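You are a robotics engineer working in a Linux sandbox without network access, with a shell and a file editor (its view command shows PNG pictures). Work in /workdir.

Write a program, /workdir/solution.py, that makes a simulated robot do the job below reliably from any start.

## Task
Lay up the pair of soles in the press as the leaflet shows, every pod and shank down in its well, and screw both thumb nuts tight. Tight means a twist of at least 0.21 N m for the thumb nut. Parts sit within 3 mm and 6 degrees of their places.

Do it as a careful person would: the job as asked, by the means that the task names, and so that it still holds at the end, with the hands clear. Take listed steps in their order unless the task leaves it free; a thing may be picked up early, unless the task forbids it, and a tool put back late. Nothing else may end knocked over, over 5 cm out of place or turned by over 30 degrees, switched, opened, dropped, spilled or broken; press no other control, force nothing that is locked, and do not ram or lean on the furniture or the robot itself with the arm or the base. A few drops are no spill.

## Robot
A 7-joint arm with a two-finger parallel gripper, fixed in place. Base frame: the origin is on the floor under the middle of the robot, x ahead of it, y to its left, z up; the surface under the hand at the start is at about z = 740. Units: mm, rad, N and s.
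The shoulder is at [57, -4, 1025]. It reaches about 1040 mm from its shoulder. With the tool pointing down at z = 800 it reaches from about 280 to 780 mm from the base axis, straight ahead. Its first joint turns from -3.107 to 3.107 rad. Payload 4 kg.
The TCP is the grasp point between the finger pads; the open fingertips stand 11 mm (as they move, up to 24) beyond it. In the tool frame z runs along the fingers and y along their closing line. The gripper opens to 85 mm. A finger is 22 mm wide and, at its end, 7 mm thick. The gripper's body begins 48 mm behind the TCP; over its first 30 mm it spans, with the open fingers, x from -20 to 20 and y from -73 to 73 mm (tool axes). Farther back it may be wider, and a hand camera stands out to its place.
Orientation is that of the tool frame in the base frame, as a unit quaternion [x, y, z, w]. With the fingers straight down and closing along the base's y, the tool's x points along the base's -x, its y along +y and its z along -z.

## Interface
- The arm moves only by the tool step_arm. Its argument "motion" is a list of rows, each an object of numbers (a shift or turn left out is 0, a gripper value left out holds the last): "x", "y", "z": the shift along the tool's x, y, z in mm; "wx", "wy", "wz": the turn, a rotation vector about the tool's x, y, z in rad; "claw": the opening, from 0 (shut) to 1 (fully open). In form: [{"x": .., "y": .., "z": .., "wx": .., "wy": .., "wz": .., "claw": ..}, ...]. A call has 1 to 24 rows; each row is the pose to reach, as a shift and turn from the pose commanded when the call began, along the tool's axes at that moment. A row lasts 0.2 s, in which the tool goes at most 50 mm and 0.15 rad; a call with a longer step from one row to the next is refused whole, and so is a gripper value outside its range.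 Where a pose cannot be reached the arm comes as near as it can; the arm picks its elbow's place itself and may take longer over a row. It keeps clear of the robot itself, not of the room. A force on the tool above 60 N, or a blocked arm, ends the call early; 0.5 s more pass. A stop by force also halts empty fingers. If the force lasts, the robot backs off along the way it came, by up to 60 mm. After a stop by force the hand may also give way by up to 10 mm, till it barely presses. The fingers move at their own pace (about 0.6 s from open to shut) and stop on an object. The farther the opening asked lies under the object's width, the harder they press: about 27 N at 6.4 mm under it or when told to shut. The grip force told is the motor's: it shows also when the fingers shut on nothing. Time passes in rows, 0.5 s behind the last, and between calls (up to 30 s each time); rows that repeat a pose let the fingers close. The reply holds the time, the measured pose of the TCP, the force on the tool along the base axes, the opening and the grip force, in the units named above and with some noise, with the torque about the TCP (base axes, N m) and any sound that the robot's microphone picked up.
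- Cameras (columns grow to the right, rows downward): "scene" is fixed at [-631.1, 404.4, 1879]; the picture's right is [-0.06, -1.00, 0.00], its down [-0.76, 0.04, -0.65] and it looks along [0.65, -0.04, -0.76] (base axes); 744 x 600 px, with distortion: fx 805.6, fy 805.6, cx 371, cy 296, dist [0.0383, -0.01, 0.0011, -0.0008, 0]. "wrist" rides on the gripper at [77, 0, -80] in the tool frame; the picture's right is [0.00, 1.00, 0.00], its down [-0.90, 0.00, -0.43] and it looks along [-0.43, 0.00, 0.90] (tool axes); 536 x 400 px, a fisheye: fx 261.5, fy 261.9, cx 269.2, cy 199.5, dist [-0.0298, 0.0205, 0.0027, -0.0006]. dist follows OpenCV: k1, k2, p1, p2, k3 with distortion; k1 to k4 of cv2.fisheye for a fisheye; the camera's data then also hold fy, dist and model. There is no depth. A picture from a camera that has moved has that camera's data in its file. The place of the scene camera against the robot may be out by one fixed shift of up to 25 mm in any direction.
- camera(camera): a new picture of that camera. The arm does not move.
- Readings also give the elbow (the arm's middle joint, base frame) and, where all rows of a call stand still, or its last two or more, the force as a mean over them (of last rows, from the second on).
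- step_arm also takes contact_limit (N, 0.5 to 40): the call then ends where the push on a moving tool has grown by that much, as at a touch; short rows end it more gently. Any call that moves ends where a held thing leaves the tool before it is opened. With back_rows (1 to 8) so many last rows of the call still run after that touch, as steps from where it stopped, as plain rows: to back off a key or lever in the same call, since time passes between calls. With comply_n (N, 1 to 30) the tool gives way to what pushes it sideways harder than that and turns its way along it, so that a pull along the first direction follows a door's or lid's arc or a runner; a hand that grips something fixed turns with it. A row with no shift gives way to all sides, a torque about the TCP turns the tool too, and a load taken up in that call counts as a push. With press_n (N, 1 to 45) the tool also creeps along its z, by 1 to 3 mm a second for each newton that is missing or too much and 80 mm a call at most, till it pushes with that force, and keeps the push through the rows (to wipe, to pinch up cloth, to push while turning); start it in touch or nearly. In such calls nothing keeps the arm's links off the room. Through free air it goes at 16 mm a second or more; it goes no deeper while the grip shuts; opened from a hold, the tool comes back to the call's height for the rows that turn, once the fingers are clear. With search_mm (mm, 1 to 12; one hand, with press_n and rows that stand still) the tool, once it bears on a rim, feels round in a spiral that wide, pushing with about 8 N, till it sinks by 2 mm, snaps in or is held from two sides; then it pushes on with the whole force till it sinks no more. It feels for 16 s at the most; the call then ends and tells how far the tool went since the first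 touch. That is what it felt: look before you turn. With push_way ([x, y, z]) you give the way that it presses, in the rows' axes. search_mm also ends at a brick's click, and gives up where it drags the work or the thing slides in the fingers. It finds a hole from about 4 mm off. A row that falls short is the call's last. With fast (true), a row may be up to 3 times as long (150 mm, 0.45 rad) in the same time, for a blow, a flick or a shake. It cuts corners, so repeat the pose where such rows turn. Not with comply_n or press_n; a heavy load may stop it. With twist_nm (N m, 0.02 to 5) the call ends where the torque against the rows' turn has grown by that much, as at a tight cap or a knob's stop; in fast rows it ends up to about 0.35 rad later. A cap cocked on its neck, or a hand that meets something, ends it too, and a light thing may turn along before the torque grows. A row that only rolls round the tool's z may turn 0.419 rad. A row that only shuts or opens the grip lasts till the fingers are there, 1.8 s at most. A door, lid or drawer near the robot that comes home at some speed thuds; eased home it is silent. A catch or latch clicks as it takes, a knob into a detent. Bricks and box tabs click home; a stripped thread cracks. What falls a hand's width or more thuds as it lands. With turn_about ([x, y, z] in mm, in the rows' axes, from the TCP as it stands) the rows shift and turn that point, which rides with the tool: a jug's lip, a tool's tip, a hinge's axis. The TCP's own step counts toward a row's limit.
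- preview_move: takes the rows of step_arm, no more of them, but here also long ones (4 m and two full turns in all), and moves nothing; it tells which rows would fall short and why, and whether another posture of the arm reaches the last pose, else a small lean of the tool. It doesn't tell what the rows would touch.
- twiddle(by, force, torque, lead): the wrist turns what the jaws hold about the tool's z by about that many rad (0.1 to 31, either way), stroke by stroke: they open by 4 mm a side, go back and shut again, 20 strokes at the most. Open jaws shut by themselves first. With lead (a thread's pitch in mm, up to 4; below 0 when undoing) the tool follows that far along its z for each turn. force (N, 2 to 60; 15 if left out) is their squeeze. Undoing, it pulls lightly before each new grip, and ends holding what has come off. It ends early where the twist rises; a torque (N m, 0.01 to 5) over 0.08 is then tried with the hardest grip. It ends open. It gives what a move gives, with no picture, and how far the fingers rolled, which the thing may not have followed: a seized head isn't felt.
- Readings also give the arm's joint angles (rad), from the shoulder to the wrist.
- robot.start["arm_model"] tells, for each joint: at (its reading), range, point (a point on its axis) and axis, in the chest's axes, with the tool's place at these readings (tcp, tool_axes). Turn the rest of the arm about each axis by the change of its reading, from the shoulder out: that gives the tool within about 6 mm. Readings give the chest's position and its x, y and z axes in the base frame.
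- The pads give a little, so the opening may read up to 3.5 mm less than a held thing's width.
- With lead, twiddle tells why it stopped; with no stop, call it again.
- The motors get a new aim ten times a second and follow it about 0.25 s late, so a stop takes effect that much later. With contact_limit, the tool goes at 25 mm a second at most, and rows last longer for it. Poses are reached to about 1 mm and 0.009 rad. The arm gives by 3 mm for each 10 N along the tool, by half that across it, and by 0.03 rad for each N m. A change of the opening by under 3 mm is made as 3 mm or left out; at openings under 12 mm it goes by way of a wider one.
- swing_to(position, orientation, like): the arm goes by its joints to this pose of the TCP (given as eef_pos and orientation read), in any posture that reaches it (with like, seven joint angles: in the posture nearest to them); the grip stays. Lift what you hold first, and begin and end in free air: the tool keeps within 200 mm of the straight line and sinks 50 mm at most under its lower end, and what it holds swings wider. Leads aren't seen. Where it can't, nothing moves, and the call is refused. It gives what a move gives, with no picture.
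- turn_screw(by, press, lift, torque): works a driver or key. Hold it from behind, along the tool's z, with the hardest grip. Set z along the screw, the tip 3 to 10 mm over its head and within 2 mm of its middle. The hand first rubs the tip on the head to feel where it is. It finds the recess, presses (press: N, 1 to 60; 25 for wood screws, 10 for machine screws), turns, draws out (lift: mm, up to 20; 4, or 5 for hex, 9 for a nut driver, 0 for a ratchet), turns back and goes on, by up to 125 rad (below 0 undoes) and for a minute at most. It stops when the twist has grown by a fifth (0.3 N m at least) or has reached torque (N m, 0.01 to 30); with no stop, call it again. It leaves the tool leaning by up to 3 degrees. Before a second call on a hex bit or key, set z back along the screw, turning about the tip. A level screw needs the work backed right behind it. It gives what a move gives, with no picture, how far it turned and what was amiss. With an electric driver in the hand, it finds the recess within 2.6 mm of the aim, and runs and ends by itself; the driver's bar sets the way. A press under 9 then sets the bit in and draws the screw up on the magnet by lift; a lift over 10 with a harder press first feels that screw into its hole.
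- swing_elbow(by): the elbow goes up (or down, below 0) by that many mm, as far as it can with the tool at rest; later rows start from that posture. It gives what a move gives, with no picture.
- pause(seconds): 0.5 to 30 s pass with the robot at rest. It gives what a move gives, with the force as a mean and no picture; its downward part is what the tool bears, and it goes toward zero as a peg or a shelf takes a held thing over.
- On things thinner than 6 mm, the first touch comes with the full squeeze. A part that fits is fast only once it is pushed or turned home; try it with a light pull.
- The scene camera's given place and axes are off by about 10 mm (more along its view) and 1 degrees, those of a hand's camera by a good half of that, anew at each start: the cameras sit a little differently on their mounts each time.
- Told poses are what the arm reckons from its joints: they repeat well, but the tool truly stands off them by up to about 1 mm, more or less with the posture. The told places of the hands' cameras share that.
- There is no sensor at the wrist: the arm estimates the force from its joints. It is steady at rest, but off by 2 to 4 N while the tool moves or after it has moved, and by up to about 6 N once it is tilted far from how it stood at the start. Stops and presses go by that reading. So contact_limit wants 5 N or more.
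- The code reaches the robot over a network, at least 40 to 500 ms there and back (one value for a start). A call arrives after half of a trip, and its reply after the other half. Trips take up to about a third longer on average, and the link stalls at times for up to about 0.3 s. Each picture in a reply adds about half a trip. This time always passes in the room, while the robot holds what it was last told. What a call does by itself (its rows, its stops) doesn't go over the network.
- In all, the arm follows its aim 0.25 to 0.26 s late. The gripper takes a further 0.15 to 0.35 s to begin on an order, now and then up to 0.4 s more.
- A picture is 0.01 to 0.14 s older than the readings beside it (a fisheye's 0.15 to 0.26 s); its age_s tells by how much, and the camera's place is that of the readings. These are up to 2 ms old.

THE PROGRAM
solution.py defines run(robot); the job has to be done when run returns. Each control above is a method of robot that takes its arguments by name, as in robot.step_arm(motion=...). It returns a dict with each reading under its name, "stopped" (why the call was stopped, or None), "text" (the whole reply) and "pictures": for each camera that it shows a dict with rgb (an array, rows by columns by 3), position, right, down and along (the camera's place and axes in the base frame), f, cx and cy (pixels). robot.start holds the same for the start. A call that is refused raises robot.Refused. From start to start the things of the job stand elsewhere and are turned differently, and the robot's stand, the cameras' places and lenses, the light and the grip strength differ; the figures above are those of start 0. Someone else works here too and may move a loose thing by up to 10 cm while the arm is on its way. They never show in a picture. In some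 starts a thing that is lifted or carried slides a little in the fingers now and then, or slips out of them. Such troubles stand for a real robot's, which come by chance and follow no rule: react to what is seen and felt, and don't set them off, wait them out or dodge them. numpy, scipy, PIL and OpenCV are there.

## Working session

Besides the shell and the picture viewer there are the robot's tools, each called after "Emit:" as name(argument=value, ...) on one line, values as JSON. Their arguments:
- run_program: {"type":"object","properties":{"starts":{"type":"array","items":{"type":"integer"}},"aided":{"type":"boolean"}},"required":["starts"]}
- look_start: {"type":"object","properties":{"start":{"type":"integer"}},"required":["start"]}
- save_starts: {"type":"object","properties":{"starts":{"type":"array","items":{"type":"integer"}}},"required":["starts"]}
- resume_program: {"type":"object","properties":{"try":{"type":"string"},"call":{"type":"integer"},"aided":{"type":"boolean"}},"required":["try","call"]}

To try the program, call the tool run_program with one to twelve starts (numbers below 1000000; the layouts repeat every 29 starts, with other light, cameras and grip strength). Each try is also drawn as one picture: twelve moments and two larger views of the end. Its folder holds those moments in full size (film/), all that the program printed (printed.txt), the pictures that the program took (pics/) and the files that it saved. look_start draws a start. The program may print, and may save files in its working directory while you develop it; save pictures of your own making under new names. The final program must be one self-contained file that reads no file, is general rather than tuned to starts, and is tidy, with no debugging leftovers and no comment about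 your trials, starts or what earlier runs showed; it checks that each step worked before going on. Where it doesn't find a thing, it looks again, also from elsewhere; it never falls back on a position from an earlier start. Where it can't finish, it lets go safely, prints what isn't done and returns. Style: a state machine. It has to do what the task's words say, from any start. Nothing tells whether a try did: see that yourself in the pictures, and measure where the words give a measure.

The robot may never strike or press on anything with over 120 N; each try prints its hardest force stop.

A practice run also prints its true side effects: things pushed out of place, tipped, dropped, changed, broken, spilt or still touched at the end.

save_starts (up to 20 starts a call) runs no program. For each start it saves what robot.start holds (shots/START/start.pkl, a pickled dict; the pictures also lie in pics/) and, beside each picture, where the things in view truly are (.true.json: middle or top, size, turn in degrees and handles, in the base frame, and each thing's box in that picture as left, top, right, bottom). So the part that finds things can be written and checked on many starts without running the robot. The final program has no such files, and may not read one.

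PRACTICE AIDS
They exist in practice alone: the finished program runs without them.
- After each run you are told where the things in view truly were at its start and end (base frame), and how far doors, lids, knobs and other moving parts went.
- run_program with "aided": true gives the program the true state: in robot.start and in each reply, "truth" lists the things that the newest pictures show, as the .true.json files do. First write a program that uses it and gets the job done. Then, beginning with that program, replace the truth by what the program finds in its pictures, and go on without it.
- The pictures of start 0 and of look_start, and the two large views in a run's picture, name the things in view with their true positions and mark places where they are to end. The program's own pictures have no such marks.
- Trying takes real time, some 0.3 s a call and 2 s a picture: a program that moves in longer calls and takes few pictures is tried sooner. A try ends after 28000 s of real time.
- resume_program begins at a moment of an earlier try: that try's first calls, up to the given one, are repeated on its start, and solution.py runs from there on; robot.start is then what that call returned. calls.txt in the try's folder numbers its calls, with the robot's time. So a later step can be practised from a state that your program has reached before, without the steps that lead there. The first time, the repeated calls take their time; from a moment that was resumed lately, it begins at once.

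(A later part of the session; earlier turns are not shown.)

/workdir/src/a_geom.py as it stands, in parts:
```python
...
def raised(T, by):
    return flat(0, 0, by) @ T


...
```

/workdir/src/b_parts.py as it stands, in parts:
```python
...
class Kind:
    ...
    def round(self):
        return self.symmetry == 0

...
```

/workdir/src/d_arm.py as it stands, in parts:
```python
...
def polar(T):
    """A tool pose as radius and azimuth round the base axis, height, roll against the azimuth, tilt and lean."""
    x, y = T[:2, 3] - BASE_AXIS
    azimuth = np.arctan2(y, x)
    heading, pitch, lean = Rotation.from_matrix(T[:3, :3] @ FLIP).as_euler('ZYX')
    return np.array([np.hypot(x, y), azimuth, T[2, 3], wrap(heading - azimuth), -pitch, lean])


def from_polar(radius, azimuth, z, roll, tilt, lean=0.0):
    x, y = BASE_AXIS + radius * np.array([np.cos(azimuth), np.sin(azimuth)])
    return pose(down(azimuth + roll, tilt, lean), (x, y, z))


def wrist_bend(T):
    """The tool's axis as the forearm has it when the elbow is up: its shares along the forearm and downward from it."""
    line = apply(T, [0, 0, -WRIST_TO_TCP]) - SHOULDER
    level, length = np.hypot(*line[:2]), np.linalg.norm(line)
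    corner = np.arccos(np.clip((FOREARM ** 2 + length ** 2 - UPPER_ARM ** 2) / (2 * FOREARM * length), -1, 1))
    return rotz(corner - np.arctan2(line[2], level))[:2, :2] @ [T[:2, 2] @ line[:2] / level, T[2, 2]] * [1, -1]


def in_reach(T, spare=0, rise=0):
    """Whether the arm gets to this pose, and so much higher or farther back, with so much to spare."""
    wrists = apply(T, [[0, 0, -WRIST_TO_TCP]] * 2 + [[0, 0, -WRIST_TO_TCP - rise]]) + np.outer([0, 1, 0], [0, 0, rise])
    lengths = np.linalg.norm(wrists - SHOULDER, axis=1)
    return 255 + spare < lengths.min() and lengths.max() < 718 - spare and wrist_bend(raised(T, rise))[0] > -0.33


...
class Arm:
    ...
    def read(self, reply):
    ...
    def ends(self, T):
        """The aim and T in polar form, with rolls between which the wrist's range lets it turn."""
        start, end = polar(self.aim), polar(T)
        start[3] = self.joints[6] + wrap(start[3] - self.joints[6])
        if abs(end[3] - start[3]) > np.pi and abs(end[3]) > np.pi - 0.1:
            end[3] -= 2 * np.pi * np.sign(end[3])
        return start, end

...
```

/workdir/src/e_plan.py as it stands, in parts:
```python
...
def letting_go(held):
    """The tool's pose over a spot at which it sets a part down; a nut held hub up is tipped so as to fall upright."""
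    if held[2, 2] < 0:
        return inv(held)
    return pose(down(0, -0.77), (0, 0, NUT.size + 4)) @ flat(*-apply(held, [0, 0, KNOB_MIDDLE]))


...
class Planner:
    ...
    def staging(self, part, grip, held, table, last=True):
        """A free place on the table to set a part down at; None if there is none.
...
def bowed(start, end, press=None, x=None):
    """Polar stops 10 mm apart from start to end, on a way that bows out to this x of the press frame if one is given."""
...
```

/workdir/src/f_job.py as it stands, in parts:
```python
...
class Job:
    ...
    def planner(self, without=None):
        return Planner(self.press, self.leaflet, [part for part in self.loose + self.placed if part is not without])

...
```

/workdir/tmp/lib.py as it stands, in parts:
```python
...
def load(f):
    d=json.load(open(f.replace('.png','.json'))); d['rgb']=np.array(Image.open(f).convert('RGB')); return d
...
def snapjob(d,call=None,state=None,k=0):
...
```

Emit:
resume_program(try="030_start2", call=447, aided=true)

```text
start 2: the program ran to its end; ended at 1143 s after 48 calls; force stops 0; side effects: none; picture: runs/034_start2/film.png
truly, at the start (base frame, mm): left outsole middle [325.0, 533.0, 744.0], turned -43.0 degrees; left midsole middle [727.0, 184.0, 748.0], turned -45.0 degrees; left press board middle [136.0, 748.0, 752.0], turned 112.0 degrees; yellow heel pod middle [160.0, 422.0, 745.0], turned -75.0 degrees; red ball pod middle [101.0, 461.0, 745.0], turned -56.0 degrees; green small pod middle [23.0, 542.0, 745.0], turned 157.0 degrees; green small pod middle [41.0, 599.0, 745.0], turned -3.0 degrees; white arch shank middle [114.0, 538.0, 745.0], turned 136.0 degrees; right outsole middle [616.0, 247.0, 744.0], turned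 -47.0 degrees; right midsole middle [237.0, 637.0, 748.0], turned 127.0 degrees; right press board middle [880.0, 126.0, 752.0], turned 100.0 degrees; yellow heel pod middle [500.0, 91.0, 745.0], turned -79.0 degrees; red ball pod middle [757.0, -82.0, 745.0], turned 104.0 degrees; green small pod middle [492.0, 171.0, 745.0], turned -12.0 degrees; green small pod middle [610.0, -56.0, 745.0], turned 58.0 degrees; white arch shank middle [534.0, 42.0, 745.0], turned -53.0 degrees
truly, at the end (base frame, mm): left outsole middle [428.0, 428.0, 756.0], turned -45.0 degrees; left midsole middle [427.0, 428.0, 768.0], turned -45.0 degrees; left press board middle [427.0, 428.0, 789.0], turned -45.0 degrees; right outsole middle [505.0, 350.0, 756.0], turned -45.0 degrees; right midsole middle [505.0, 350.0, 768.0], turned -45.0 degrees; right press board middle [504.0, 350.0, 789.0], turned -45.0 degrees; red clamp bar middle [460.0, 382.0, 807.0], turned -45.0 degrees; thumb nut middle [376.0, 467.0, 820.0], turned 97.0 degrees; thumb nut middle [589.0, 201.0, 755.0], turned 77.0 degrees; leaflet middle [625.0, 574.0, 873.0], turned -44.0 degrees
Stopped, as the arm fell short. Not done: thumb nut (right), tightening the nuts.
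```

```bash
cd /workdir && cut -c1-150 runs/034_start2/log.txt | sed 's/  */ /g' | grep -v "missed\|in hand\|^chest\|^joints\|shut\|stopped: the twist" | head -70
```

```text
 1 new thumb nut [ 2.6 -231.3 -12. 0. 0. -44.8] 1. 1
 1 == thumb nut (right) [ 2.6 -231.3 -12. 0. 0. -44.8] r 613.12
 3 hub up [ 0.5 -233.6 3. 180. 0. -44.8]
 3 stage with [1.22 1.01 0. ] 29.7 True
 3 == thumb nut (right) [ 0.5 -233.6 3. 180. 0. -44.8] r 612.12
 4 confirm [ 1.8 -232.3 5.9 -175.9 0.2 -44.8] ([2.0, -232.3, 5.9, -175.9, 0.2, -44.8], 1.0)
 5 set down at [ -19.8 -211.7 -12. 0. 0. -104.9]
 6 == thumb nut (right) [ -19.8 -211.7 -12. 0. 0. -104.9] r 585.
 7 !! setback in seek the part is not to be seen
 10 astray at ([-26.3, -215.8, 2.4, -88.5, -30.1, -15.7], 0.89) ([-26.3, -215.8, 2.4, -88.5, -29.9, -15.7], 0.89)
 10 stage with [-1.42 -0.58 0. ] 29.7 True
 10 == thumb nut (right) [ -26.3 -215.8 2.4 -88.5 -30.1 -15.7] r 580.53
 11 confirm [ -26.9 -215.6 3.1 -89. -30.1 -15.8] ([-27.2, -215.5, 3.2, -89.0, -30.1, -15.8], 1.0)
 12 set down at [ -19.6 -282.4 -12. 0. 0. 61. ]
 12 off by [ -2.28 -14.99 10.41 0.66 0.06 0.85] of reach, approached as far as the arm can: row 13 (row 13: joint 6 at its end (1 is at the
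 12 off by [ -2.12 -14.87 10.15 0.66 0.06 0.85] 45.0]
out of reach, approached as far as the arm can: row 2 (row 2: joint 6 at its end (1 is at the shoulder); short by 2.0 mm and 0.122 rad)
 12 !! setback in set_down the arm fell short
 12 set down at [ -19.6 -282.4 -12. 0. 0. 61. ]
 12 off by [ 22.8 -29.24 0.56 1.33 0.09 1.6 ] 40.0]
out of reach, approached as far as the arm can: row 2 (row 2: joint 6 at its end (1 is at the shoulder); short by 2.0 mm and 0.105 rad)
 12 !! setback in set_down the arm fell short
 12 set down at [ -19.6 -282.4 -12. 0. 0. 61. ]
 12 off by [ 24.63 -29.06 -1.28 1.37 0.09 1.65] 41.1]
out of reach, approached as far as the arm can: row 2 (row 2: joint 6 at its end (1 is at the shoulder); short by 2.0 mm and 0.105 rad)
 12 !! setback in set_down the arm fell short
 12 set down at [ -19.6 -282.4 -12. 0. 0. 61. ]
 12 off by [ 24.91 -29.34 -1.11 1.36 0.09 1.64] 40.7]
out of reach, approached as far as the arm can: row 2 (row 2: joint 6 at its end (1 is at the shoulder); short by 2.0 mm and 0.105 rad)
 12 !! setback in set_down the arm fell short
 12 set down at [ -19.6 -282.4 -12. 0. 0. 61. ]
 12 off by [ 24.88 -31.01 -0.4 1.36 0.09 1.63] 41.9]
out of reach, approached as far as the arm can: row 2 (row 2: joint 6 at its end (1 is at the shoulder); short by 3.0 mm and 0.105 rad)
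 12 !! setback in set_down the arm fell short
 12 set down at [ -19.6 -282.4 -12. 0. 0. 61. ]
 12 off by [ 12.42 -29.55 6.11 1.1 0.1 1.37] 43.1]
out of reach, approached as far as the arm can: row 6 (row 6: joint 6 at its end (1 is at the shoulder); short by 3.0 mm and 0.105 rad)
 12 !! setback in set_down the arm fell short
 12 set down at [ -19.6 -282.4 -12. 0. 0. 61. ]
 12 off by [ 24.11 -31.67 -0.74 1.34 0.1 1.61] 44.1]
out of reach, approached as far as the arm can: row 2 (row 2: joint 6 at its end (1 is at the shoulder); short by 3.0 mm and 0.087 rad)
 12 !! setback in set_down the arm fell short
 12 set down at [ -19.6 -282.4 -12. 0. 0. 61. ]
 12 off by [ 23.32 -33.2 -1.52 1.33 0.1 1.6 ] 48.0]
out of reach, approached as far as the arm can: row 2 (row 2: joint 6 at its end (1 is at the shoulder); short by 3.0 mm and 0.087 rad)
```

```bash
cd /workdir && cat > tmp/t36.py <<'E'
exec(open('/workdir/tmp/lib.py').read())
d='runs/034_start2'; S=pickle.load(open(d+'/snaps.pkl','rb'))
for c,v in list(S.items())[:20]:
    j=snapjob(d,c); print(c,v[0],j.arm.joints.round(2),polar(j.arm.T).round(2),wrist_bend(j.arm.T).round(2))
j=snapjob(d,state='set_down',k=1); pl=j.planner(); spot_=pl.staging(j.part,j.grip,j.held,j.table,True)
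T=raised(spot_,25)@letting_go(j.held); a,b=j.arm.ends(T); print(a,b)
for s in bowed(a,b)[::6]: P=from_polar(*s); print(s.round(2),wrist_bend(P).round(2),in_reach(P))
E
python tmp/t36.py
```

```text
447 hunt [ 0.47  0.71 -0.06  1.19  0.04  1.23 -0.06] [571.79   0.5  930.    -0.03   0.    -0.  ] [0.33 0.94]
449 seek [ 0.46  0.7  -0.07  1.15  0.04  1.29 -0.03] [572.01   0.5  950.    -0.    -0.     0.  ] [0.28 0.96]
451 pick [-0.68  1.38 -1.02  1.29  0.01  0.96  1.77] [583.45   0.22 815.6    1.35   1.01  -0.  ] [0.27 0.5 ]
453 seek [-0.56  1.41 -1.02  1.34  0.    0.79  1.73] [606.51   0.35 791.2    1.22   1.02   0.  ] [0.37 0.38]
454 pick [-0.68  1.38 -1.02  1.28  0.01  0.96  1.77] [582.97   0.22 817.     1.36   1.01  -0.  ] [0.26 0.5 ]
459 set_down [-0.57  1.52 -1.04  1.29  0.    0.81  1.8 ] [607.59   0.35 765.     1.2    1.08   0.02] [0.33 0.35]
465 seek [ 0.17  1.19  0.36  0.94 -0.96  1.61 -0.74] [588.3    0.36 803.    -1.41  -0.77  -0.  ] [0.08 0.78]
468 recover [-0.66  1.25 -0.81  1.42 -0.28  0.92  1.99] [553.88   0.23 816.2    1.34   1.01   0.  ] [0.3  0.48]
470 hunt [-0.68  1.05 -0.87  1.4  -0.32  1.04  1.85] [554.53   0.23 930.5    1.34   1.01   0.  ] [0.19 0.54]
477 seek [ 0.36  0.7  -0.18  1.16  0.12  1.29  1.02] [569.8    0.46 949.9    1.1    0.     0.  ] [0.29 0.96]
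479 pick [ 0.08  1.05  0.14  0.92 -0.61  1.52 -0.9 ] [592.67   0.28 852.2   -1.33  -0.58  -0.01] [0.08 0.87]
484 set_down [ 0.15  1.1   0.11  1.11 -0.65  1.28 -0.84] [581.32   0.37 769.6   -1.43  -0.58   0.  ] [0.32 0.8 ]
486 recover [ 0.2   1.52  0.08  0.1  -0.43  2.05 -0.62] [588.99   0.36 778.9   -0.72  -0.62  -0.  ] [-0.46  0.83]
487 recover [ 0.2   1.53  0.09  0.07 -0.43  2.07 -0.62] [588.03   0.36 778.5   -0.7   -0.62   0.  ] [-0.46  0.84]
488 recover [ 0.2   1.53  0.09  0.07 -0.43  2.07 -0.61] [587.86   0.36 779.    -0.69  -0.62   0.  ] [-0.47  0.83]
489 recover [ 0.2   1.53  0.09  0.07 -0.42  2.07 -0.6 ] [587.58   0.36 778.7   -0.68  -0.62   0.  ] [-0.46  0.84]
490 recover [ 0.2   1.53  0.06  0.07 -0.39  2.07 -0.59] [585.86   0.36 778.2   -0.67  -0.62   0.01] [-0.45  0.85]
491 recover [ 0.21  1.52  0.06  0.08 -0.39  2.07 -0.57] [585.7    0.36 779.5   -0.65  -0.61   0.01] [-0.46  0.84]
492 give_up [ 0.21  1.52  0.06  0.08 -0.38  2.07 -0.56] [585.13   0.36 779.    -0.63  -0.61   0.01] [-0.47  0.84]
[580.778   0.369 769.404  -1.425  -0.573   0.001] [615.384   0.321 795.472   1.526  -0.77    0.   ]
[580.78   0.37 769.4   -1.42  -0.57   0.  ] [0.33 0.8 ] True
[583.14   0.37 771.18  -1.22  -0.59   0.  ] [0.15 0.88] True
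[585.5    0.36 772.96  -1.02  -0.6    0.  ] [-0.04  0.91] True
[587.86   0.36 774.74  -0.82  -0.61   0.  ] [-0.27  0.9 ] False
[590.22   0.36 776.51  -0.62  -0.63   0.  ] [-0.52  0.81] False
[592.58   0.35 778.29  -0.42  -0.64   0.  ] [-0.57  0.8 ] False
[594.93   0.35 780.07  -0.22  -0.65   0.  ] [-0.6   0.79] False
[597.29   0.35 781.85  -0.02  -0.67   0.  ] [-0.62  0.79] False
[599.65   0.34 783.62   0.18  -0.68   0.  ] [-0.62  0.78] False
[602.01   0.34 785.4    0.39  -0.69   0.  ] [-0.61  0.77] False
[604.37   0.34 787.18   0.59  -0.71   0.  ] [-0.58  0.76] False
[606.73   0.33 788.96   0.79  -0.72   0.  ] [-0.54  0.75] False
[609.09   0.33 790.73   0.99  -0.73   0.  ] [-0.48  0.75] False
[611.45   0.33 792.51   1.19  -0.75   0.  ] [-0.2   0.82] True
[613.81   0.32 794.29   1.39  -0.76   0.  ] [0.02 0.79] True
```

```bash
cd /workdir && wc -l src/*.py && ls runs | tail -5 && cat src/a_geom.py src/b_parts.py
```

```text
  102 src/a_geom.py
  175 src/b_parts.py
  418 src/c_vision.py
  202 src/d_arm.py
  236 src/e_plan.py
  561 src/f_job.py
 1694 total
030_start9
031_start2
032_start2
033_start2
034_start2
"""Lays up a pair of soles in a pin press and screws the press down.

Lengths are in mm, angles in rad; poses are 4 x 4 matrices in the base frame unless said otherwise.
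A part's frame lies in the middle of its underside, with x along it (on a sole toward the toe).
The press frame lies in the middle of the plate's top, with x toward the toes and y to the left.
"""
from dataclasses import dataclass, field, replace
from functools import cache
from itertools import product

import cv2
import numpy as np
from scipy.interpolate import CubicSpline
from scipy.ndimage import gaussian_filter1d, maximum_filter
from scipy.spatial.transform import Rotation


# ---------------------------------------------------------------- geometry

FLIP = np.diag([1.0, -1.0, -1.0])


def rotv(v):
    return Rotation.from_rotvec(np.asarray(v, float)).as_matrix()


def rotz(angle):
    c, s = np.cos(angle), np.sin(angle)
    return np.array([[c, -s, 0], [s, c, 0], [0, 0, 1.0]])


def logr(R):
    return Rotation.from_matrix(R).as_rotvec()


def wrap(angle):
    return (angle + np.pi) % (2 * np.pi) - np.pi


def ramp(x, low, high):
    return np.clip((x - low) / (high - low), 0, 1)


def pose(R=None, p=(0, 0, 0)):
    T = np.eye(4)
    if R is not None:
        T[:3, :3] = R
    T[:3, 3] = p
    return T


def flat(x, y, z, yaw=0.0):
    return pose(rotz(yaw), (x, y, z))


def nudge(step):
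    return pose(rotv(step[3:6]), step[:3])


def step_of(T):
    return np.r_[T[:3, 3], logr(T[:3, :3])]


def inv(T):
    return pose(T[:3, :3].T, -T[:3, :3].T @ T[:3, 3])


def apply(T, points):
    return np.asarray(points, float) @ T[:3, :3].T + T[:3, 3]


def at_height(points, z):
    return np.c_[points, np.full(len(points), z)]


def raised(T, by):
    return flat(0, 0, by) @ T


def yaw_of(T):
    return np.arctan2(T[1, 0], T[0, 0])


def heading_of(tool):
    """The heading of a tool pose, told by its closing line, which stays about level."""
    return np.arctan2(tool[0, 1], -tool[1, 1])


def lean_of(T):
    return np.arccos(np.clip(T[2, 2], -1, 1))


def apart(A, B):
    """Distance between two poses as seen from above."""
    return np.linalg.norm(A[:2, 3] - B[:2, 3])


def down(heading, tilt=0.0, lean=0.0):
    """Tool axes with the fingers down, the camera toward the heading and the tips tilted that way."""
    return Rotation.from_euler('ZYX', (heading, -tilt, lean)).as_matrix() @ FLIP


# ---------------------------------------------------------------- the press and its parts

TABLE, PLATE = 740.0, 752.0
LEFT, RIGHT = 1, -1
SOLE_Y = 55.1
STUD_X, STUD_Y, STUD_TOP = -7.8, 119.3, 78.0
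PINS = [(-112.0, 55.9), (-65.8, 21.3), (-66.1, 91.8), (35.6, 99.1), (57.9, 11.0), (112.0, 45.5)]
PIN_TOP = 34.0
PITCH, THREAD = 1.25, 7.5
LEAD = PITCH / (2 * np.pi)
PRINTED = np.array([
    (-104.9, -1.2), (-100.5, -15.7), (-87.9, -24.4), (-72.8, -27.3), (-57.4, -26.0), (-42.4, -22.6), (-27.4, -18.9),
    (-12.1, -17.1), (3.2, -19.0), (17.8, -24.1), (31.8, -30.6), (46.4, -35.6), (61.8, -37.2), (77.1, -35.4),
    (91.2, -29.6), (102.1, -18.7), (104.7, -3.7), (99.7, 10.7), (89.0, 21.7), (75.6, 29.3), (61.0, 34.4),
    (45.8, 36.8), (30.4, 36.8), (15.0, 35.0), (-0.2, 32.4), (-15.5, 30.2), (-30.9, 29.1), (-46.4, 29.5),
    (-61.8, 30.0), (-77.3, 29.3), (-91.8, 24.6), (-102.7, 14.0)])
WALL, RIM, LINE = range(3)


def sole(grow, n=120, y=0.0, side=LEFT):
    """Points and outward normals of the outline printed on the plate, grown by so much."""
    count = len(PRINTED)
    curve = CubicSpline(np.arange(count + 1), np.vstack([PRINTED, PRINTED[:1]]), bc_type='periodic')
    t = np.linspace(0, count, n, endpoint=False)
    along = curve(t, 1)
    normals = np.c_[along[:, 1], -along[:, 0]] / np.linalg.norm(along, axis=1)[:, None]
    return (curve(t) + grow * normals + [0, y]) * [1, side], normals * [1, side]


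def circle(x, y, radius, n=36):
    angles = np.linspace(0, 2 * np.pi, n, endpoint=False)
    normals = np.c_[np.cos(angles), np.sin(angles)]
    return [x, y] + radius * normals, normals


def segment(a, b, n):
    along = np.subtract(b, a) / np.linalg.norm(np.subtract(b, a))
    return np.linspace(a, b, n), np.tile([along[1], -along[0]], (n, 1))


def rectangle(x, y, length, width, nx, ny, corner=2.5):
    a, b = length / 2, width / 2
    sides = [segment((corner - a, -b), (a - corner, -b), nx), segment((a, corner - b), (a, b - corner), ny),
             segment((a - corner, b), (corner - a, b), nx), segment((-a, b - corner), (-a, corner - b), ny)]
    return np.vstack([points for points, _ in sides]) + [x, y], np.vstack([normals for _, normals in sides])


class Shape:
    """The edges that a picture shows of a thing, from (curve, sort, height, drop) entries.

    A WALL is the silhouette, which lies lower by its drop where it faces the camera;
    a RIM borders a darker hollow; a LINE is thin and dark.
    """

    def __init__(self, colour, curves, side=LEFT):
        counts = [len(curve[0]) for curve, *_ in curves]
        self.colour = colour
        self.sort, heights, self.drop = (np.repeat([entry[k] for entry in curves], counts) for k in (1, 2, 3))
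        self.points = np.c_[np.vstack([curve[0] for curve, *_ in curves]) * [1, side], heights]
        self.normals = np.c_[np.vstack([curve[1] for curve, *_ in curves]) * [1, side], np.zeros(len(heights))]


@dataclass(eq=False)
class Kind:
    """A kind of part, drawn as its left-hand version."""
    name: str
    colour: str
    height: float
    outline: tuple
    wall: tuple
    marks: list = field(default_factory=list)
    relief: list = field(default_factory=list)
    symmetry: int = 1

    @property
    def round(self):
        return self.symmetry == 0

    @property
    def sided(self):
        return self.symmetry == 1

    @property
    def size(self):
        return float(np.abs(self.outline[0]).max())

    def turns(self):
        """The turns that leave it looking the same."""
        return [flat(0, 0, 0, angle) for angle in np.linspace(0, 2 * np.pi, self.symmetry or 24, endpoint=False)]

    def nearest(self, T, to):
        return min((T @ turn for turn in self.turns()), key=lambda turned: abs(yaw_of(inv(to) @ turned)))

    def shape(self, side=LEFT, marked=True):
        return Shape(self.colour, [(self.outline, WALL, *self.wall)] + self.marks * marked, side)


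def body_points(kind, side):
    """Points all over a part's underside, in its own frame."""
    return at_height(np.vstack([kind.outline[0] * [1, side] * share for share in (1, 0.7, 0.35)]), 0)


def pod(name, colour, radius):
    rings = [(circle(0, 0, share * radius, 24), LINE, 10, 0) for share in (0.68, 0.34)]
    return Kind(name, colour, 10, circle(0, 0, radius - 0.15), (8.8, 7.8), rings, symmetry=0)


HEEL_WELL, SHANK_WELL, BALL_WELL = (-73.1, 1.0), (-12.1, 6.0), (47.9, -16.0)
SMALL_WELLS = [(42.9, 19.0), (82.9, -7.0)]
WELL_DEPTH = 10.4
WELLS = [circle(*HEEL_WELL, 19.8), rectangle(*SHANK_WELL, 61.3, 19.6, 16, 5), circle(*BALL_WELL, 13.75),
         *(circle(*well, 11.2) for well in SMALL_WELLS)]
PLATE_OUTLINE = rectangle(0, 0, 247, 270, 2, 2, 0)
HANDLE, HANDLE_TOP = (-7.5, 5.3, 68.0, 33.0), 25.0

OUTSOLE = Kind('outsole', 'dark', 8, sole(1.6), (8, 6))
MIDSOLE = Kind('midsole', 'blue', 17, sole(1.75), (17, 16.2), [(well, RIM, 17, 0) for well in WELLS],
               [(well, 17 - WELL_DEPTH) for well in WELLS])
BOARD = Kind('press board', 'wood', 9, sole(1.8), (9, 7), relief=[(rectangle(*HANDLE, 2, 2, 0), HANDLE_TOP)])
SHANK = Kind('shank', 'white', 10, rectangle(0, 0, 59.6, 17.8, 16, 6), (10, 0),
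             [(segment((-22, y), (22, y), 10), LINE, 10, 0) for y in (-4, 0, 4)], symmetry=2)
HEEL_POD = pod('yellow heel pod', 'yellow', 19.0)
BALL_POD = pod('red ball pod', 'red', 13.0)
SMALL_POD = pod('green small pod', 'green', 10.5)
BAR = Kind('bar', 'red', 10, rectangle(0, 0, 270, 28, 28, 12), (10, 8),
           [(circle(x, 0, 4.6, 16), RIM, 10, 0) for x in (-STUD_Y, STUD_Y)], symmetry=2)
NUT = Kind('thumb nut', 'dark or brass', 15, circle(0, 0, 14.85, 48), (14.4, 9), [(circle(0, 0, 4, 20), RIM, 15, 0)],
           symmetry=0)
KNOB_MIDDLE = 9.9
UPTURNED = pose(FLIP, (0, 0, NUT.height))
PRINT = Shape('print', [(sole(0, 140, SOLE_Y, side), LINE, 0, 0) for side in (LEFT, RIGHT)])
INSERTS = (SHANK, HEEL_POD, BALL_POD, SMALL_POD)
LEAFLET_WIDTH = 430.0
LEAFLET_FOOT = Shape('white', [(segment((0, LEAFLET_WIDTH / 2), (0, -LEAFLET_WIDTH / 2), 44), WALL, 0, 0)])
STOCK = {OUTSOLE: 1, MIDSOLE: 1, BOARD: 1, BAR: 1, SHANK: 2, HEEL_POD: 2, BALL_POD: 2, SMALL_POD: 4, NUT: 2}


@dataclass(eq=False)
class Part:
    kind: Kind
    side: int
    T: np.ndarray
    range: float = np.inf
    missed: bool = False

    @property
    def astray(self):
        """Whether it lies on something else than the table."""
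        return abs(self.T[2, 3] - TABLE) > 0.5 or lean_of(self.T) > 0.01


@dataclass(eq=False)
class Step:
    """One part to put in, and its place in the press frame."""
    kind: Kind
    side: int
    place: np.ndarray

    def __str__(self):
        return self.kind.name if self.kind is BAR else f'{self.kind.name} ({"left" if self.side == LEFT else "right"})'


def leaflet_steps():
    def pair(kind, z, x=0.0, y=0.0):
        return [Step(kind, side, flat(x, side * (SOLE_Y + y), z)) for side in (LEFT, RIGHT)]

    stack = OUTSOLE.height + MIDSOLE.height
    floor = stack - WELL_DEPTH
    return [*pair(OUTSOLE, 0), *pair(MIDSOLE, OUTSOLE.height),
            *pair(SHANK, floor, *SHANK_WELL), *pair(HEEL_POD, floor, *HEEL_WELL), *pair(BALL_POD, floor, *BALL_WELL),
            *pair(SMALL_POD, floor, *SMALL_WELLS[0]), *pair(SMALL_POD, floor, *SMALL_WELLS[1]), *pair(BOARD, stack),
            Step(BAR, LEFT, flat(STUD_X, 0, stack + HANDLE_TOP, np.pi / 2)),
            *pair(NUT, stack + HANDLE_TOP + BAR.height, STUD_X, STUD_Y - SOLE_Y)]
```

```bash
cd /workdir && cat src/d_arm.py
```

```text
# ---------------------------------------------------------------- the arm

BASE_AXIS = np.array([60.0, 0.0])
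SHOULDER = np.array([60.0, 0.0, 1025.0])
UPPER_ARM, FOREARM, WRIST_TO_TCP = 421.0, 314.5, 309.5
STROKE = 85.0
TOUCHED = 'as was asked'
POSE_NOISE = np.diag([0.45] * 3 + [0.003] * 3) ** 2


class Setback(Exception):
    """A move did not work out; the text tells what was seen or felt."""


def polar(T):
    """A tool pose as radius and azimuth round the base axis, height, roll against the azimuth, tilt and lean."""
    x, y = T[:2, 3] - BASE_AXIS
    azimuth = np.arctan2(y, x)
    heading, pitch, lean = Rotation.from_matrix(T[:3, :3] @ FLIP).as_euler('ZYX')
    return np.array([np.hypot(x, y), azimuth, T[2, 3], wrap(heading - azimuth), -pitch, lean])


def from_polar(radius, azimuth, z, roll, tilt, lean=0.0):
    x, y = BASE_AXIS + radius * np.array([np.cos(azimuth), np.sin(azimuth)])
    return pose(down(azimuth + roll, tilt, lean), (x, y, z))


def wrist_bend(T):
    """The tool's axis as the forearm has it when the elbow is up: its shares along the forearm and downward from it."""
    line = apply(T, [0, 0, -WRIST_TO_TCP]) - SHOULDER
    level, length = np.hypot(*line[:2]), np.linalg.norm(line)
    corner = np.arccos(np.clip((FOREARM ** 2 + length ** 2 - UPPER_ARM ** 2) / (2 * FOREARM * length), -1, 1))
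    return rotz(corner - np.arctan2(line[2], level))[:2, :2] @ [T[:2, 2] @ line[:2] / level, T[2, 2]] * [1, -1]


def in_reach(T, spare=0, rise=0):
    """Whether the arm gets to this pose, and so much higher or farther back, with so much to spare."""
    wrists = apply(T, [[0, 0, -WRIST_TO_TCP]] * 2 + [[0, 0, -WRIST_TO_TCP - rise]]) + np.outer([0, 1, 0], [0, 0, rise])
    lengths = np.linalg.norm(wrists - SHOULDER, axis=1)
    return 255 + spare < lengths.min() and lengths.max() < 718 - spare and wrist_bend(raised(T, rise))[0] > -0.33


def eased(count):
    """Shares of a way that start and end gently and never step by more than 1 / count."""
    n = int(np.ceil(count)) + 3
    speeds = np.minimum(np.minimum(np.arange(1, n + 1), np.arange(n, 0, -1)), 2.5)
    return np.cumsum(speeds) / speeds.sum()


def mileage(stops):
    """How far along their path these polar stops lie; a turn counts as 300 mm a radian."""
    radius, azimuth, z, roll, tilt, lean = np.diff(stops, axis=0).T
    shift = np.linalg.norm([radius, azimuth * stops[1:, 0], z], axis=0)
    turn = 300 * np.linalg.norm([azimuth + roll, tilt, lean], axis=0)
    return np.r_[0, np.cumsum(np.maximum(shift, turn) + 1e-9)]


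def resample(stops, shares):
    miles = mileage(stops)
    return np.column_stack([np.interp(shares * miles[-1], miles, column) for column in stops.T])


def sweep(legs, step):
    """Poses along legs of polar stops, slowing down between the legs."""
    stops = [resample(leg, eased(mileage(leg)[-1] / step)) for leg in legs if mileage(leg)[-1] > 0.5]
    return [from_polar(*stop) for stop in np.vstack([*stops, legs[-1][-1]])]


class Arm:
    """Drives the robot by poses in the base frame and keeps its latest readings.

    Rows count from the commanded pose, which is not told: a Kalman filter estimates it as the aim.
    """

    def __init__(self, robot):
        self.robot = robot
        self.settle(robot.start)

    def read(self, reply):
        self.T = pose(Rotation.from_quat(reply['orientation']).as_matrix(), reply['eef_pos'])
        self.gap = reply['finger_gap']
        self.joints = np.array(reply['joint angles'])
        self.force = np.array(reply['contact_force'])
        self.stopped = reply.get('stopped')
        self.text = reply['text']  #DEV
        self.squeeze = reply['gripper_force']  #DEV
        if self.stopped and 'as was asked' not in self.stopped:  #DEV
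            log('   stopped:', self.stopped[:250], 'force', self.force, 'z %.1f' % self.T[2, 3])  #DEV

    def settle(self, reply):
        """Takes the measured pose as the aim, after a call that left the commanded one unknown."""
        self.read(reply)
        self.aim, self.doubt = self.T.copy(), 2 * POSE_NOISE

    def move_aim(self, T):
        back = inv(T) @ self.aim
        R = back[:3, :3]
        carry = np.block([[R, np.cross(back[:3, 3], R, axis=0)], [np.zeros((3, 3)), R]])
        self.aim, self.doubt = T.copy(), carry @ self.doubt @ carry.T + 0.01 * POSE_NOISE

    def send(self, poses, gap=None, **options):
        """One call of step_arm; True if the tool got to the last pose."""
        rows = [dict(zip(('x', 'y', 'z', 'wx', 'wy', 'wz'), step_of(inv(self.aim) @ T).tolist())) for T in poses]
        if gap is not None:
            rows[0]['claw'] = float(np.clip(gap / STROKE, 0, 1))
        reply = self.robot.step_arm(motion=rows, **options)
        self.read(reply)
        miss = step_of(inv(poses[-1]) @ self.T)
        if self.stopped and TOUCHED in self.stopped:
            way = poses[-1][:3, 3] - self.aim[:3, 3]
            share = (self.T[:3, 3] - self.aim[:3, 3]) @ way / (way @ way)
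            self.move_aim(self.aim @ nudge(share * step_of(inv(self.aim) @ poses[-1])))
            self.doubt += 0.3 * POSE_NOISE
            return False
        if self.stopped or np.linalg.norm(miss[:3]) > 7 or np.linalg.norm(miss[3:]) > 0.04:
            log('   off by', miss, self.text[-300:] if not self.stopped else '')  #DEV
            self.settle(reply)
            return False
        self.move_aim(poses[-1])
        self.miss = miss  #DEV
        return True

    def refine_aim(self):
        """Draws the aim toward the measured pose; for use in free air."""
        gain = self.doubt @ np.linalg.inv(self.doubt + POSE_NOISE)
        self.aim = self.aim @ nudge(gain @ step_of(inv(self.aim) @ self.T))
        self.doubt = self.doubt - gain @ self.doubt

    def follow(self, poses, gap=None):
        """Runs through the poses in free air."""
        for first in range(0, len(poses), 24):
            rows = poses[first:first + 24]
            there = self.send(rows, None if first else gap)
            if not there and (self.stopped or apart(self.T, rows[-1]) > 20 or not self.send(self.straight(rows[-1], 35))):
                raise Setback(self.stopped or 'the arm fell short')
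        self.refine_aim()

    def straight(self, T, step):
        shift, turn = T[:3, 3] - self.aim[:3, 3], logr(self.aim[:3, :3].T @ T[:3, :3])
        shares = eased(max(np.linalg.norm(shift) / step, np.linalg.norm(turn) / 0.12))
        return [pose(self.aim[:3, :3] @ rotv(turn * share), self.aim[:3, 3] + shift * share) for share in shares]

    def line(self, T, gap=None):
        self.follow(self.straight(T, 35) + [T], gap)

    def rise(self, by, gap=None):
        """Goes straight up by so much, or as far as the arm reaches."""
        poses = [raised(self.aim, height) for height in np.linspace(by, min(by, 20), 10)]
        self.line(next((T for T in poses if in_reach(T, -4)), poses[-1]), gap)

    def feel(self, T, limit=7.0, step=4.0):
        """Moves slowly toward T and stops at a touch; True if there was one."""
        step = max(step, np.linalg.norm(T[:3, 3] - self.aim[:3, 3]) / 20)
        there = self.send(self.straight(T, step), contact_limit=limit)
        if self.stopped and TOUCHED not in self.stopped:
            raise Setback(self.stopped)
        return not there

    def feel_round(self, radius):
        """Presses down lightly in a spiral until what is held sinks in."""
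        way = (self.aim[:3, :3].T @ [0, 0, -1.0]).tolist()
        self.settle(self.robot.step_arm(motion=[{}, {}], press_n=8, search_mm=radius, push_way=way))
        self.doubt *= 100

    def twiddle(self, by, torque):
        """Screws on what lies between the jaws; returns the angle turned and whether the torque was reached."""
        reply = self.robot.twiddle(by=by, lead=PITCH, torque=torque)
        self.settle(reply)
        log('   twiddle', by, torque, reply['fingers rolled'], reply['strokes'], reply.get('heard'), self.gap)  #DEV
        if self.stopped and 'twist' not in self.stopped:
            raise Setback(self.stopped)
        return reply['fingers rolled'], bool(self.stopped)

    def ends(self, T):
        """The aim and T in polar form, with rolls between which the wrist's range lets it turn."""
        start, end = polar(self.aim), polar(T)
        start[3] = self.joints[6] + wrap(start[3] - self.joints[6])
        if abs(end[3] - start[3]) > np.pi and abs(end[3]) > np.pi - 0.1:
            end[3] -= 2 * np.pi * np.sign(end[3])
        return start, end

    def twisted(self):
        """Whether the wrist or the elbow has gone round to where the joints soon come to their ends."""
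        return self.joints[5] < 0 or abs(self.joints[4]) > 1.6 or abs(self.joints[2]) > 1.8

    def unwind(self):
        """Goes high over the table and swings into the usual posture there."""
        azimuth = polar(self.T)[1]
        T = from_polar(470, azimuth, 1150, 0, 0.3)
        for stop in (raised(self.aim, T[2, 3] - self.aim[2, 3]), pose(self.aim[:3, :3], T[:3, 3])):
            self.send(self.straight(stop, 35))
        log('   unwind from', polar(self.T), self.joints)  #DEV
        if self.T[2, 3] < T[2, 3] - 80:
            raise Setback('the arm fell short')
        orientation, like = Rotation.from_matrix(T[:3, :3]).as_quat().tolist(), [float(azimuth), 0.2, 0, 1.4, 0, 1.2, 0]
        self.settle(self.robot.swing_to(position=T[:3, 3].tolist(), orientation=orientation, like=like))
        log('   unwound', polar(self.T), self.joints)  #DEV

    def grip(self, gap):
        self.send([self.aim], gap)
```

```bash
cd /workdir && cat src/e_plan.py
```

```text
# ---------------------------------------------------------------- planning

SHUT_BY = 7.0
SOLE_GRIPS = [(-15, 6.4, 0, 52, 0), (-28, 5.3, 0.1, 54, 0.6), (-6, 6.8, 0, 56, 0.6), (-45, 3.5, 0.1, 59, 2),
              (54, -0.6, -0.28, 75, 2), (-69, 1.3, 0.05, 61, 2.5)]


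@dataclass(eq=False)
class Grip:
    """The tool's pose in a part's frame, the width between the pads and the opening to come in with.

    A final grip suits putting the part into the press; the others only serve to bring it nearer.
    """
    T: np.ndarray
    width: float
    opening: float
    final: bool
    cost: float


def make_grips(x, y, z, headings, tilts, width, final=False, cost=0.0, aside=0.0):
    """Grips whose pads are centred on (x, y), or so far aside of it, with their lowest corner at height z."""
    tip = tip_reach(width)
    for heading in headings:
        for tilt in tilts:
            R = down(heading, tilt)
            middle = R @ [aside - 11 * np.sign(tilt) * ramp(abs(tilt), 0.18, 0.8), 0, tip]
            T = pose(R, (x - middle[0], y - middle[1], z - R[2, 2] * tip + 11 * abs(R[2, 0])))
            for room, extra in ((14, 0.0), (7, 0.5)):
                yield Grip(T, width, min(width + room, STROKE), final, cost + extra + 0.5 * abs(tilt))


@cache
def grips(kind, side):
    both, across = (0, np.pi), (np.pi / 2, -np.pi / 2)
    tilts = np.radians([-20, -10, 0, 10, 20, 30, 40, 50, 58])
    if kind.round:
        around, width = np.radians(np.arange(0, 360, 15)), 2 * kind.size
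        found = [*make_grips(0, 0, 6.5 if kind is NUT else 4.0, around, [0], width, final=True),
                 *make_grips(0, 0, 1.5, around, tilts, width),
                 *make_grips(0, 0, 5.0, around, tilts[2:], width, cost=1.0),
                 *(grip for aside in (-6, 6) for grip in make_grips(0, 0, 2.5, around, [0], width, cost=0.4, aside=aside))]
        for tilt in tilts[2:] if kind is NUT else []:
            found += [replace(grip, T=UPTURNED @ grip.T)
                      for grip in make_grips(0, 0, 1.5, around, [tilt], width, cost=12 * (tilts[-1] - tilt))]
    elif kind is SHANK:
        found = [*make_grips(0, 0, 4.0, both, [0], 18, final=True), *make_grips(0, 0, 1.5, across, tilts, 60),
                 *(grip for aside in (-9, -5, 5, 9) for grip in make_grips(0, 0, 1.5, across, [0], 60, cost=0.4, aside=aside))]
        for x, z in product((0, -14, 14, -27, 27), (1.5, 5.0)):
            found += make_grips(x, 0, z, both, tilts, 18, cost=abs(x) / 30 + z / 5)
    elif kind is BAR:
        found = [*make_grips(24, 0, 2.0, [0], [0], 28, final=True), *make_grips(-24, 0, 2.0, [np.pi], [0], 28, final=True),
                 *(grip for x in range(-60, 61, 20) for grip in make_grips(x, 0, 1.5, both, tilts, 28, cost=abs(x) / 20))]
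    elif kind is BOARD:
        x, y, length, width = HANDLE
        found = [*make_grips(x + 6, side * y, 12, [0], [0], width, final=True),
                 *make_grips(x + 6, side * y, 10.5, both, tilts, width),
                 *make_grips(x, side * y, 10.5, across, tilts, length, cost=0.3)]
    else:
        z = 1.5 if kind is OUTSOLE else 4.0
        found = [*make_grips(-22, side * 5.8, z, [0], [0.18], 52, final=True)]
        for x, y, turn, width, cost in SOLE_GRIPS:
            found += make_grips(x, side * y, 1.5, side * turn + np.array(both), tilts, width, cost=cost)
        if kind is MIDSOLE:
            for turn in np.radians(np.arange(-60, 61, 20)):
                x, y = np.array(HEEL_WELL) - 26 * np.array([np.cos(turn), np.sin(turn)])
                headings = side * turn + np.array(across)
                found += make_grips(x, side * y, 8.5, headings, tilts, 13, cost=3.0)
    return found


def letting_go(held):
    """The tool's pose over a spot at which it sets a part down; a nut held hub up is tipped so as to fall upright."""
    if held[2, 2] < 0:
        return inv(held)
    return pose(down(0, -0.77), (0, 0, NUT.size + 4)) @ flat(*-apply(held, [0, 0, KNOB_MIDDLE]))


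@cache
def hand_points(gap):
    """Points all over the gripper, its camera and the wrist, in the tool frame."""
    points = []
    for half, profile in hand_blocks(gap):
        rim = np.linspace(profile, np.roll(profile, 1, axis=0), 7).reshape(-1, 2)
        points += [(x, side * y, z) for x in np.linspace(-half, half, 6) for y, z in rim for side in (1, -1)]
    points += [(x, y, z) for x, y in circle(0, 0, 47, 30)[0] for z in range(-260, -79, 20)]
    points += [(x, y, z) for x in range(45, 106, 6) for y in range(-30, 31, 6) for z in (-64, -120)]
    return np.array(points)


def awkwardness(T):
    roll = abs(polar(T)[3])
    return 0.3 * roll + 1.5 * ramp(roll, 2.5, 3.0) + 3 * ramp(-wrist_bend(T)[1], -0.3, 0.2)


class Terrain:
    """Heights of all that stands on the table, grown sideways by a margin, on a millimetre grid."""
    CORNER, SIZE = np.array([-500, -900]), (1800, 1050)

    def __init__(self, press, leaflet, parts, margin):
        self.to_press = inv(press)
        self.heights = np.full(self.SIZE, TABLE, np.float32)
        self.paint(press, PLATE_OUTLINE, 0)
        for k in range(10):
            self.paint(leaflet, rectangle(140 + 7.5 * k, 0, 300 - 15 * k, LEAFLET_WIDTH + 20, 2, 2, 0), 32 * (k + 1))
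        for part in sorted(parts, key=lambda part: part.T[2, 3]):
            for curve, height in [(part.kind.outline, part.kind.height), *part.kind.relief]:
                self.paint(part.T, curve, height, part.side)
        for side in (LEFT, RIGHT):
            for pin in PINS:
                self.paint(press, circle(*pin, 3.8, 12), PIN_TOP, side)
            self.paint(press, circle(STUD_X, STUD_Y, 4.2, 12), STUD_TOP, side)
        self.heights = cv2.dilate(self.heights, cv2.getStructuringElement(cv2.MORPH_ELLIPSE, (2 * margin + 1,) * 2))

    def cells(self, points):
        return (apply(self.to_press, points)[:, :2] - self.CORNER).round().astype(np.int32)

    def paint(self, T, curve, height, side=LEFT):
        rim = apply(T, at_height(curve[0] * [1, side], height))
        cells = self.cells(rim)
        corner = cells.min(0)
        inside = cv2.fillPoly(np.zeros(np.ptp(cells, axis=0)[::-1] + 1, np.uint8), [cells - corner], 1)
        x, y = np.clip(np.argwhere(inside.T) + corner, 0, np.array(self.SIZE[::-1]) - 1).T
        plane = np.linalg.lstsq(np.c_[cells, np.ones(len(cells))], rim[:, 2], rcond=None)[0]
        self.heights[y, x] = np.minimum(plane[0] * x + plane[1] * y + plane[2], rim[:, 2].max())

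    def headroom(self, T, points):
        """How far the lowest of these points, placed at T, lies above what is under it."""
        placed = apply(T, points)
        x, y = np.clip(self.cells(placed), 0, np.array(self.SIZE[::-1]) - 1).T
        return (placed[:, 2] - self.heights[y, x]).min()


class Planner:
    """Chooses grips and places at which the arm reaches and the hand touches nothing."""

    def __init__(self, press, leaflet, parts):
        self.tight, self.roomy, self.wide = (Terrain(press, leaflet, parts, margin) for margin in (2, 5, 14))

    def cost(self, tool, opening, spare=0, rise=100):
        points = hand_points(round(opening))
        if not in_reach(tool, spare, rise) or self.tight.headroom(tool, points) < 0.2:
            return np.inf
        return awkwardness(tool) + (self.roomy.headroom(tool, points) < 0.2)

    def lies_free(self, part):
        """Whether the part lies on the table with nothing under it."""
        return not part.astray and self.tight.headroom(part.T, 0.97 * body_points(part.kind, part.side)) > -0.5

    def ranked(self, kind, side, T, final):
        """The usable grips on a part at T, the best first."""
        costs = {grip: grip.cost + self.cost(T @ grip.T, grip.opening) + np.abs(polar(T @ grip.T)[4:]) @ (1.5, 4)
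                 for grip in grips(kind, side) if grip.final == final}
        return sorted((grip for grip in costs if costs[grip] < np.inf), key=costs.get)

    def staging(self, part, grip, held, table, last=True):
        """A free place on the table to set a part down at; None if there is none.

        It is one where a final grip suits the part if this is to be the last halt, else one well nearer to the robot.
        """
        body = body_points(part.kind, part.side)
        finals = [final for final in grips(part.kind, part.side) if final.final]
        release = letting_go(held)
        heading = heading_of(part.T @ inv(held)) - heading_of(release)
        spots = [(np.hypot(*(xy - part.T[:2, 3])) + 100 * abs(turn), *xy, heading + turn)
                 for xy in table.spots for turn in np.radians(np.arange(-180, 180, 15))]
        if not last:
            farthest = np.inf if part.astray else polar(part.T)[0] - 25
            spots = [(0.2 * cost + abs(radius - 500), x, y, yaw) for cost, x, y, yaw in spots
                     if (radius := np.hypot(*([x, y] - BASE_AXIS))) < farthest]
        for terrain, spare, limit in ((self.wide, 15, 0.6), (self.roomy, 5, 1.0), (self.roomy, 0, 1.7), (self.roomy, 0, np.inf)):
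            for _, x, y, yaw in sorted(spots):
                spot = flat(x, y, TABLE, yaw)
                tool = spot @ release
                if (terrain.headroom(spot, body) > -0.5 and in_reach(tool, rise=100)
                        and table.holds(apply(spot, body[:len(body) // 3:6]))
                        and (not last or any(self.cost(spot @ final.T, final.opening, spare) < limit for final in finals))
                        and self.cost(tool, grip.opening) < limit + 0.4):
                    return spot
        return None


class Table:
    """The part of the table's top that is known for sure: the hull of all that was seen lying on it."""

    def __init__(self, points):
        self.hull = cv2.convexHull(points[:, :2].astype(np.float32))
        grid = np.mgrid[-700:800:25, -700:800:25].reshape(2, -1).T
        self.spots = [xy for xy in grid if 330 < np.linalg.norm(xy - BASE_AXIS) < 760 and self.holds([xy])]

    def inset(self, point):
        """How far inside the point lies."""
        return cv2.pointPolygonTest(self.hull, (float(point[0]), float(point[1])), True)

    def holds(self, points):
        return all(self.inset(point) >= 0 for point in points)


def bowed(start, end, press=None, x=None):
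    """Polar stops 10 mm apart from start to end, on a way that bows out to this x of the press frame if one is given."""
    t = np.linspace(0, np.pi, 300)
    shares = (1 - np.sign(np.cos(t)) * np.abs(np.cos(t)) ** 0.6) / 2
    stops = start + np.outer(shares, end - start)
    if x is not None:
        a, b = (apply(inv(press), from_polar(*stop)[:3, 3]) for stop in (start, end))
        way = a + np.outer(shares, b - a)
        way[:, 0] += (x - way[:, 0]) * np.abs(np.sin(t)) ** 0.6
        ahead, left = (apply(press, way)[:, :2] - BASE_AXIS).T
        stops[:, 0], stops[:, 1] = np.hypot(ahead, left), np.arctan2(left, ahead)
    return resample(stops, np.linspace(0, 1, int(mileage(stops)[-1] / 10) + 2))


def route(terrain, start, end, points, headroom, table=None):
    """Legs that lead up, across and down with these points of the hand just over the terrain.

    Low ways well inside the table are preferred to short ones, so that what slips out of the fingers does not fall far.
    """
    best, least = None, np.inf
    for x in (None, -170, -140, -90, -40, 40, 90):
        stops = bowed(start, end, inv(terrain.to_press), x)
        miles, poses = mileage(stops), [from_polar(*stop) for stop in stops]
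        needs = stops[:, 2] + headroom - [terrain.headroom(T, points) for T in poses]
        slopes = needs - 0.8 * np.maximum(np.abs(miles[:, None] - miles) - 20, 0)
        unhindered = (slopes.max(1) <= stops[:, 2]).all()
        stops[:, 2] = np.maximum(stops[:, 2], slopes.max(1))
        whole = np.vstack([start, stops, end])
        cost = np.diff(mileage(whole)) @ (1 + ((whole[1:, 2] - min(start[2], end[2])) / 30) ** 2)
        if table:
            cost += 8 * np.diff(miles) @ [1 - ramp(table.inset(T[:3, 3]), 0, 50) for T in poses[1:]]
        if cost < least and (x is None or all(in_reach(from_polar(*stop)) for stop in stops[2:-2:2])):
            best, least = [whole[:2], stops, whole[-2:]], cost
        if unhindered:
            break
    return best
```

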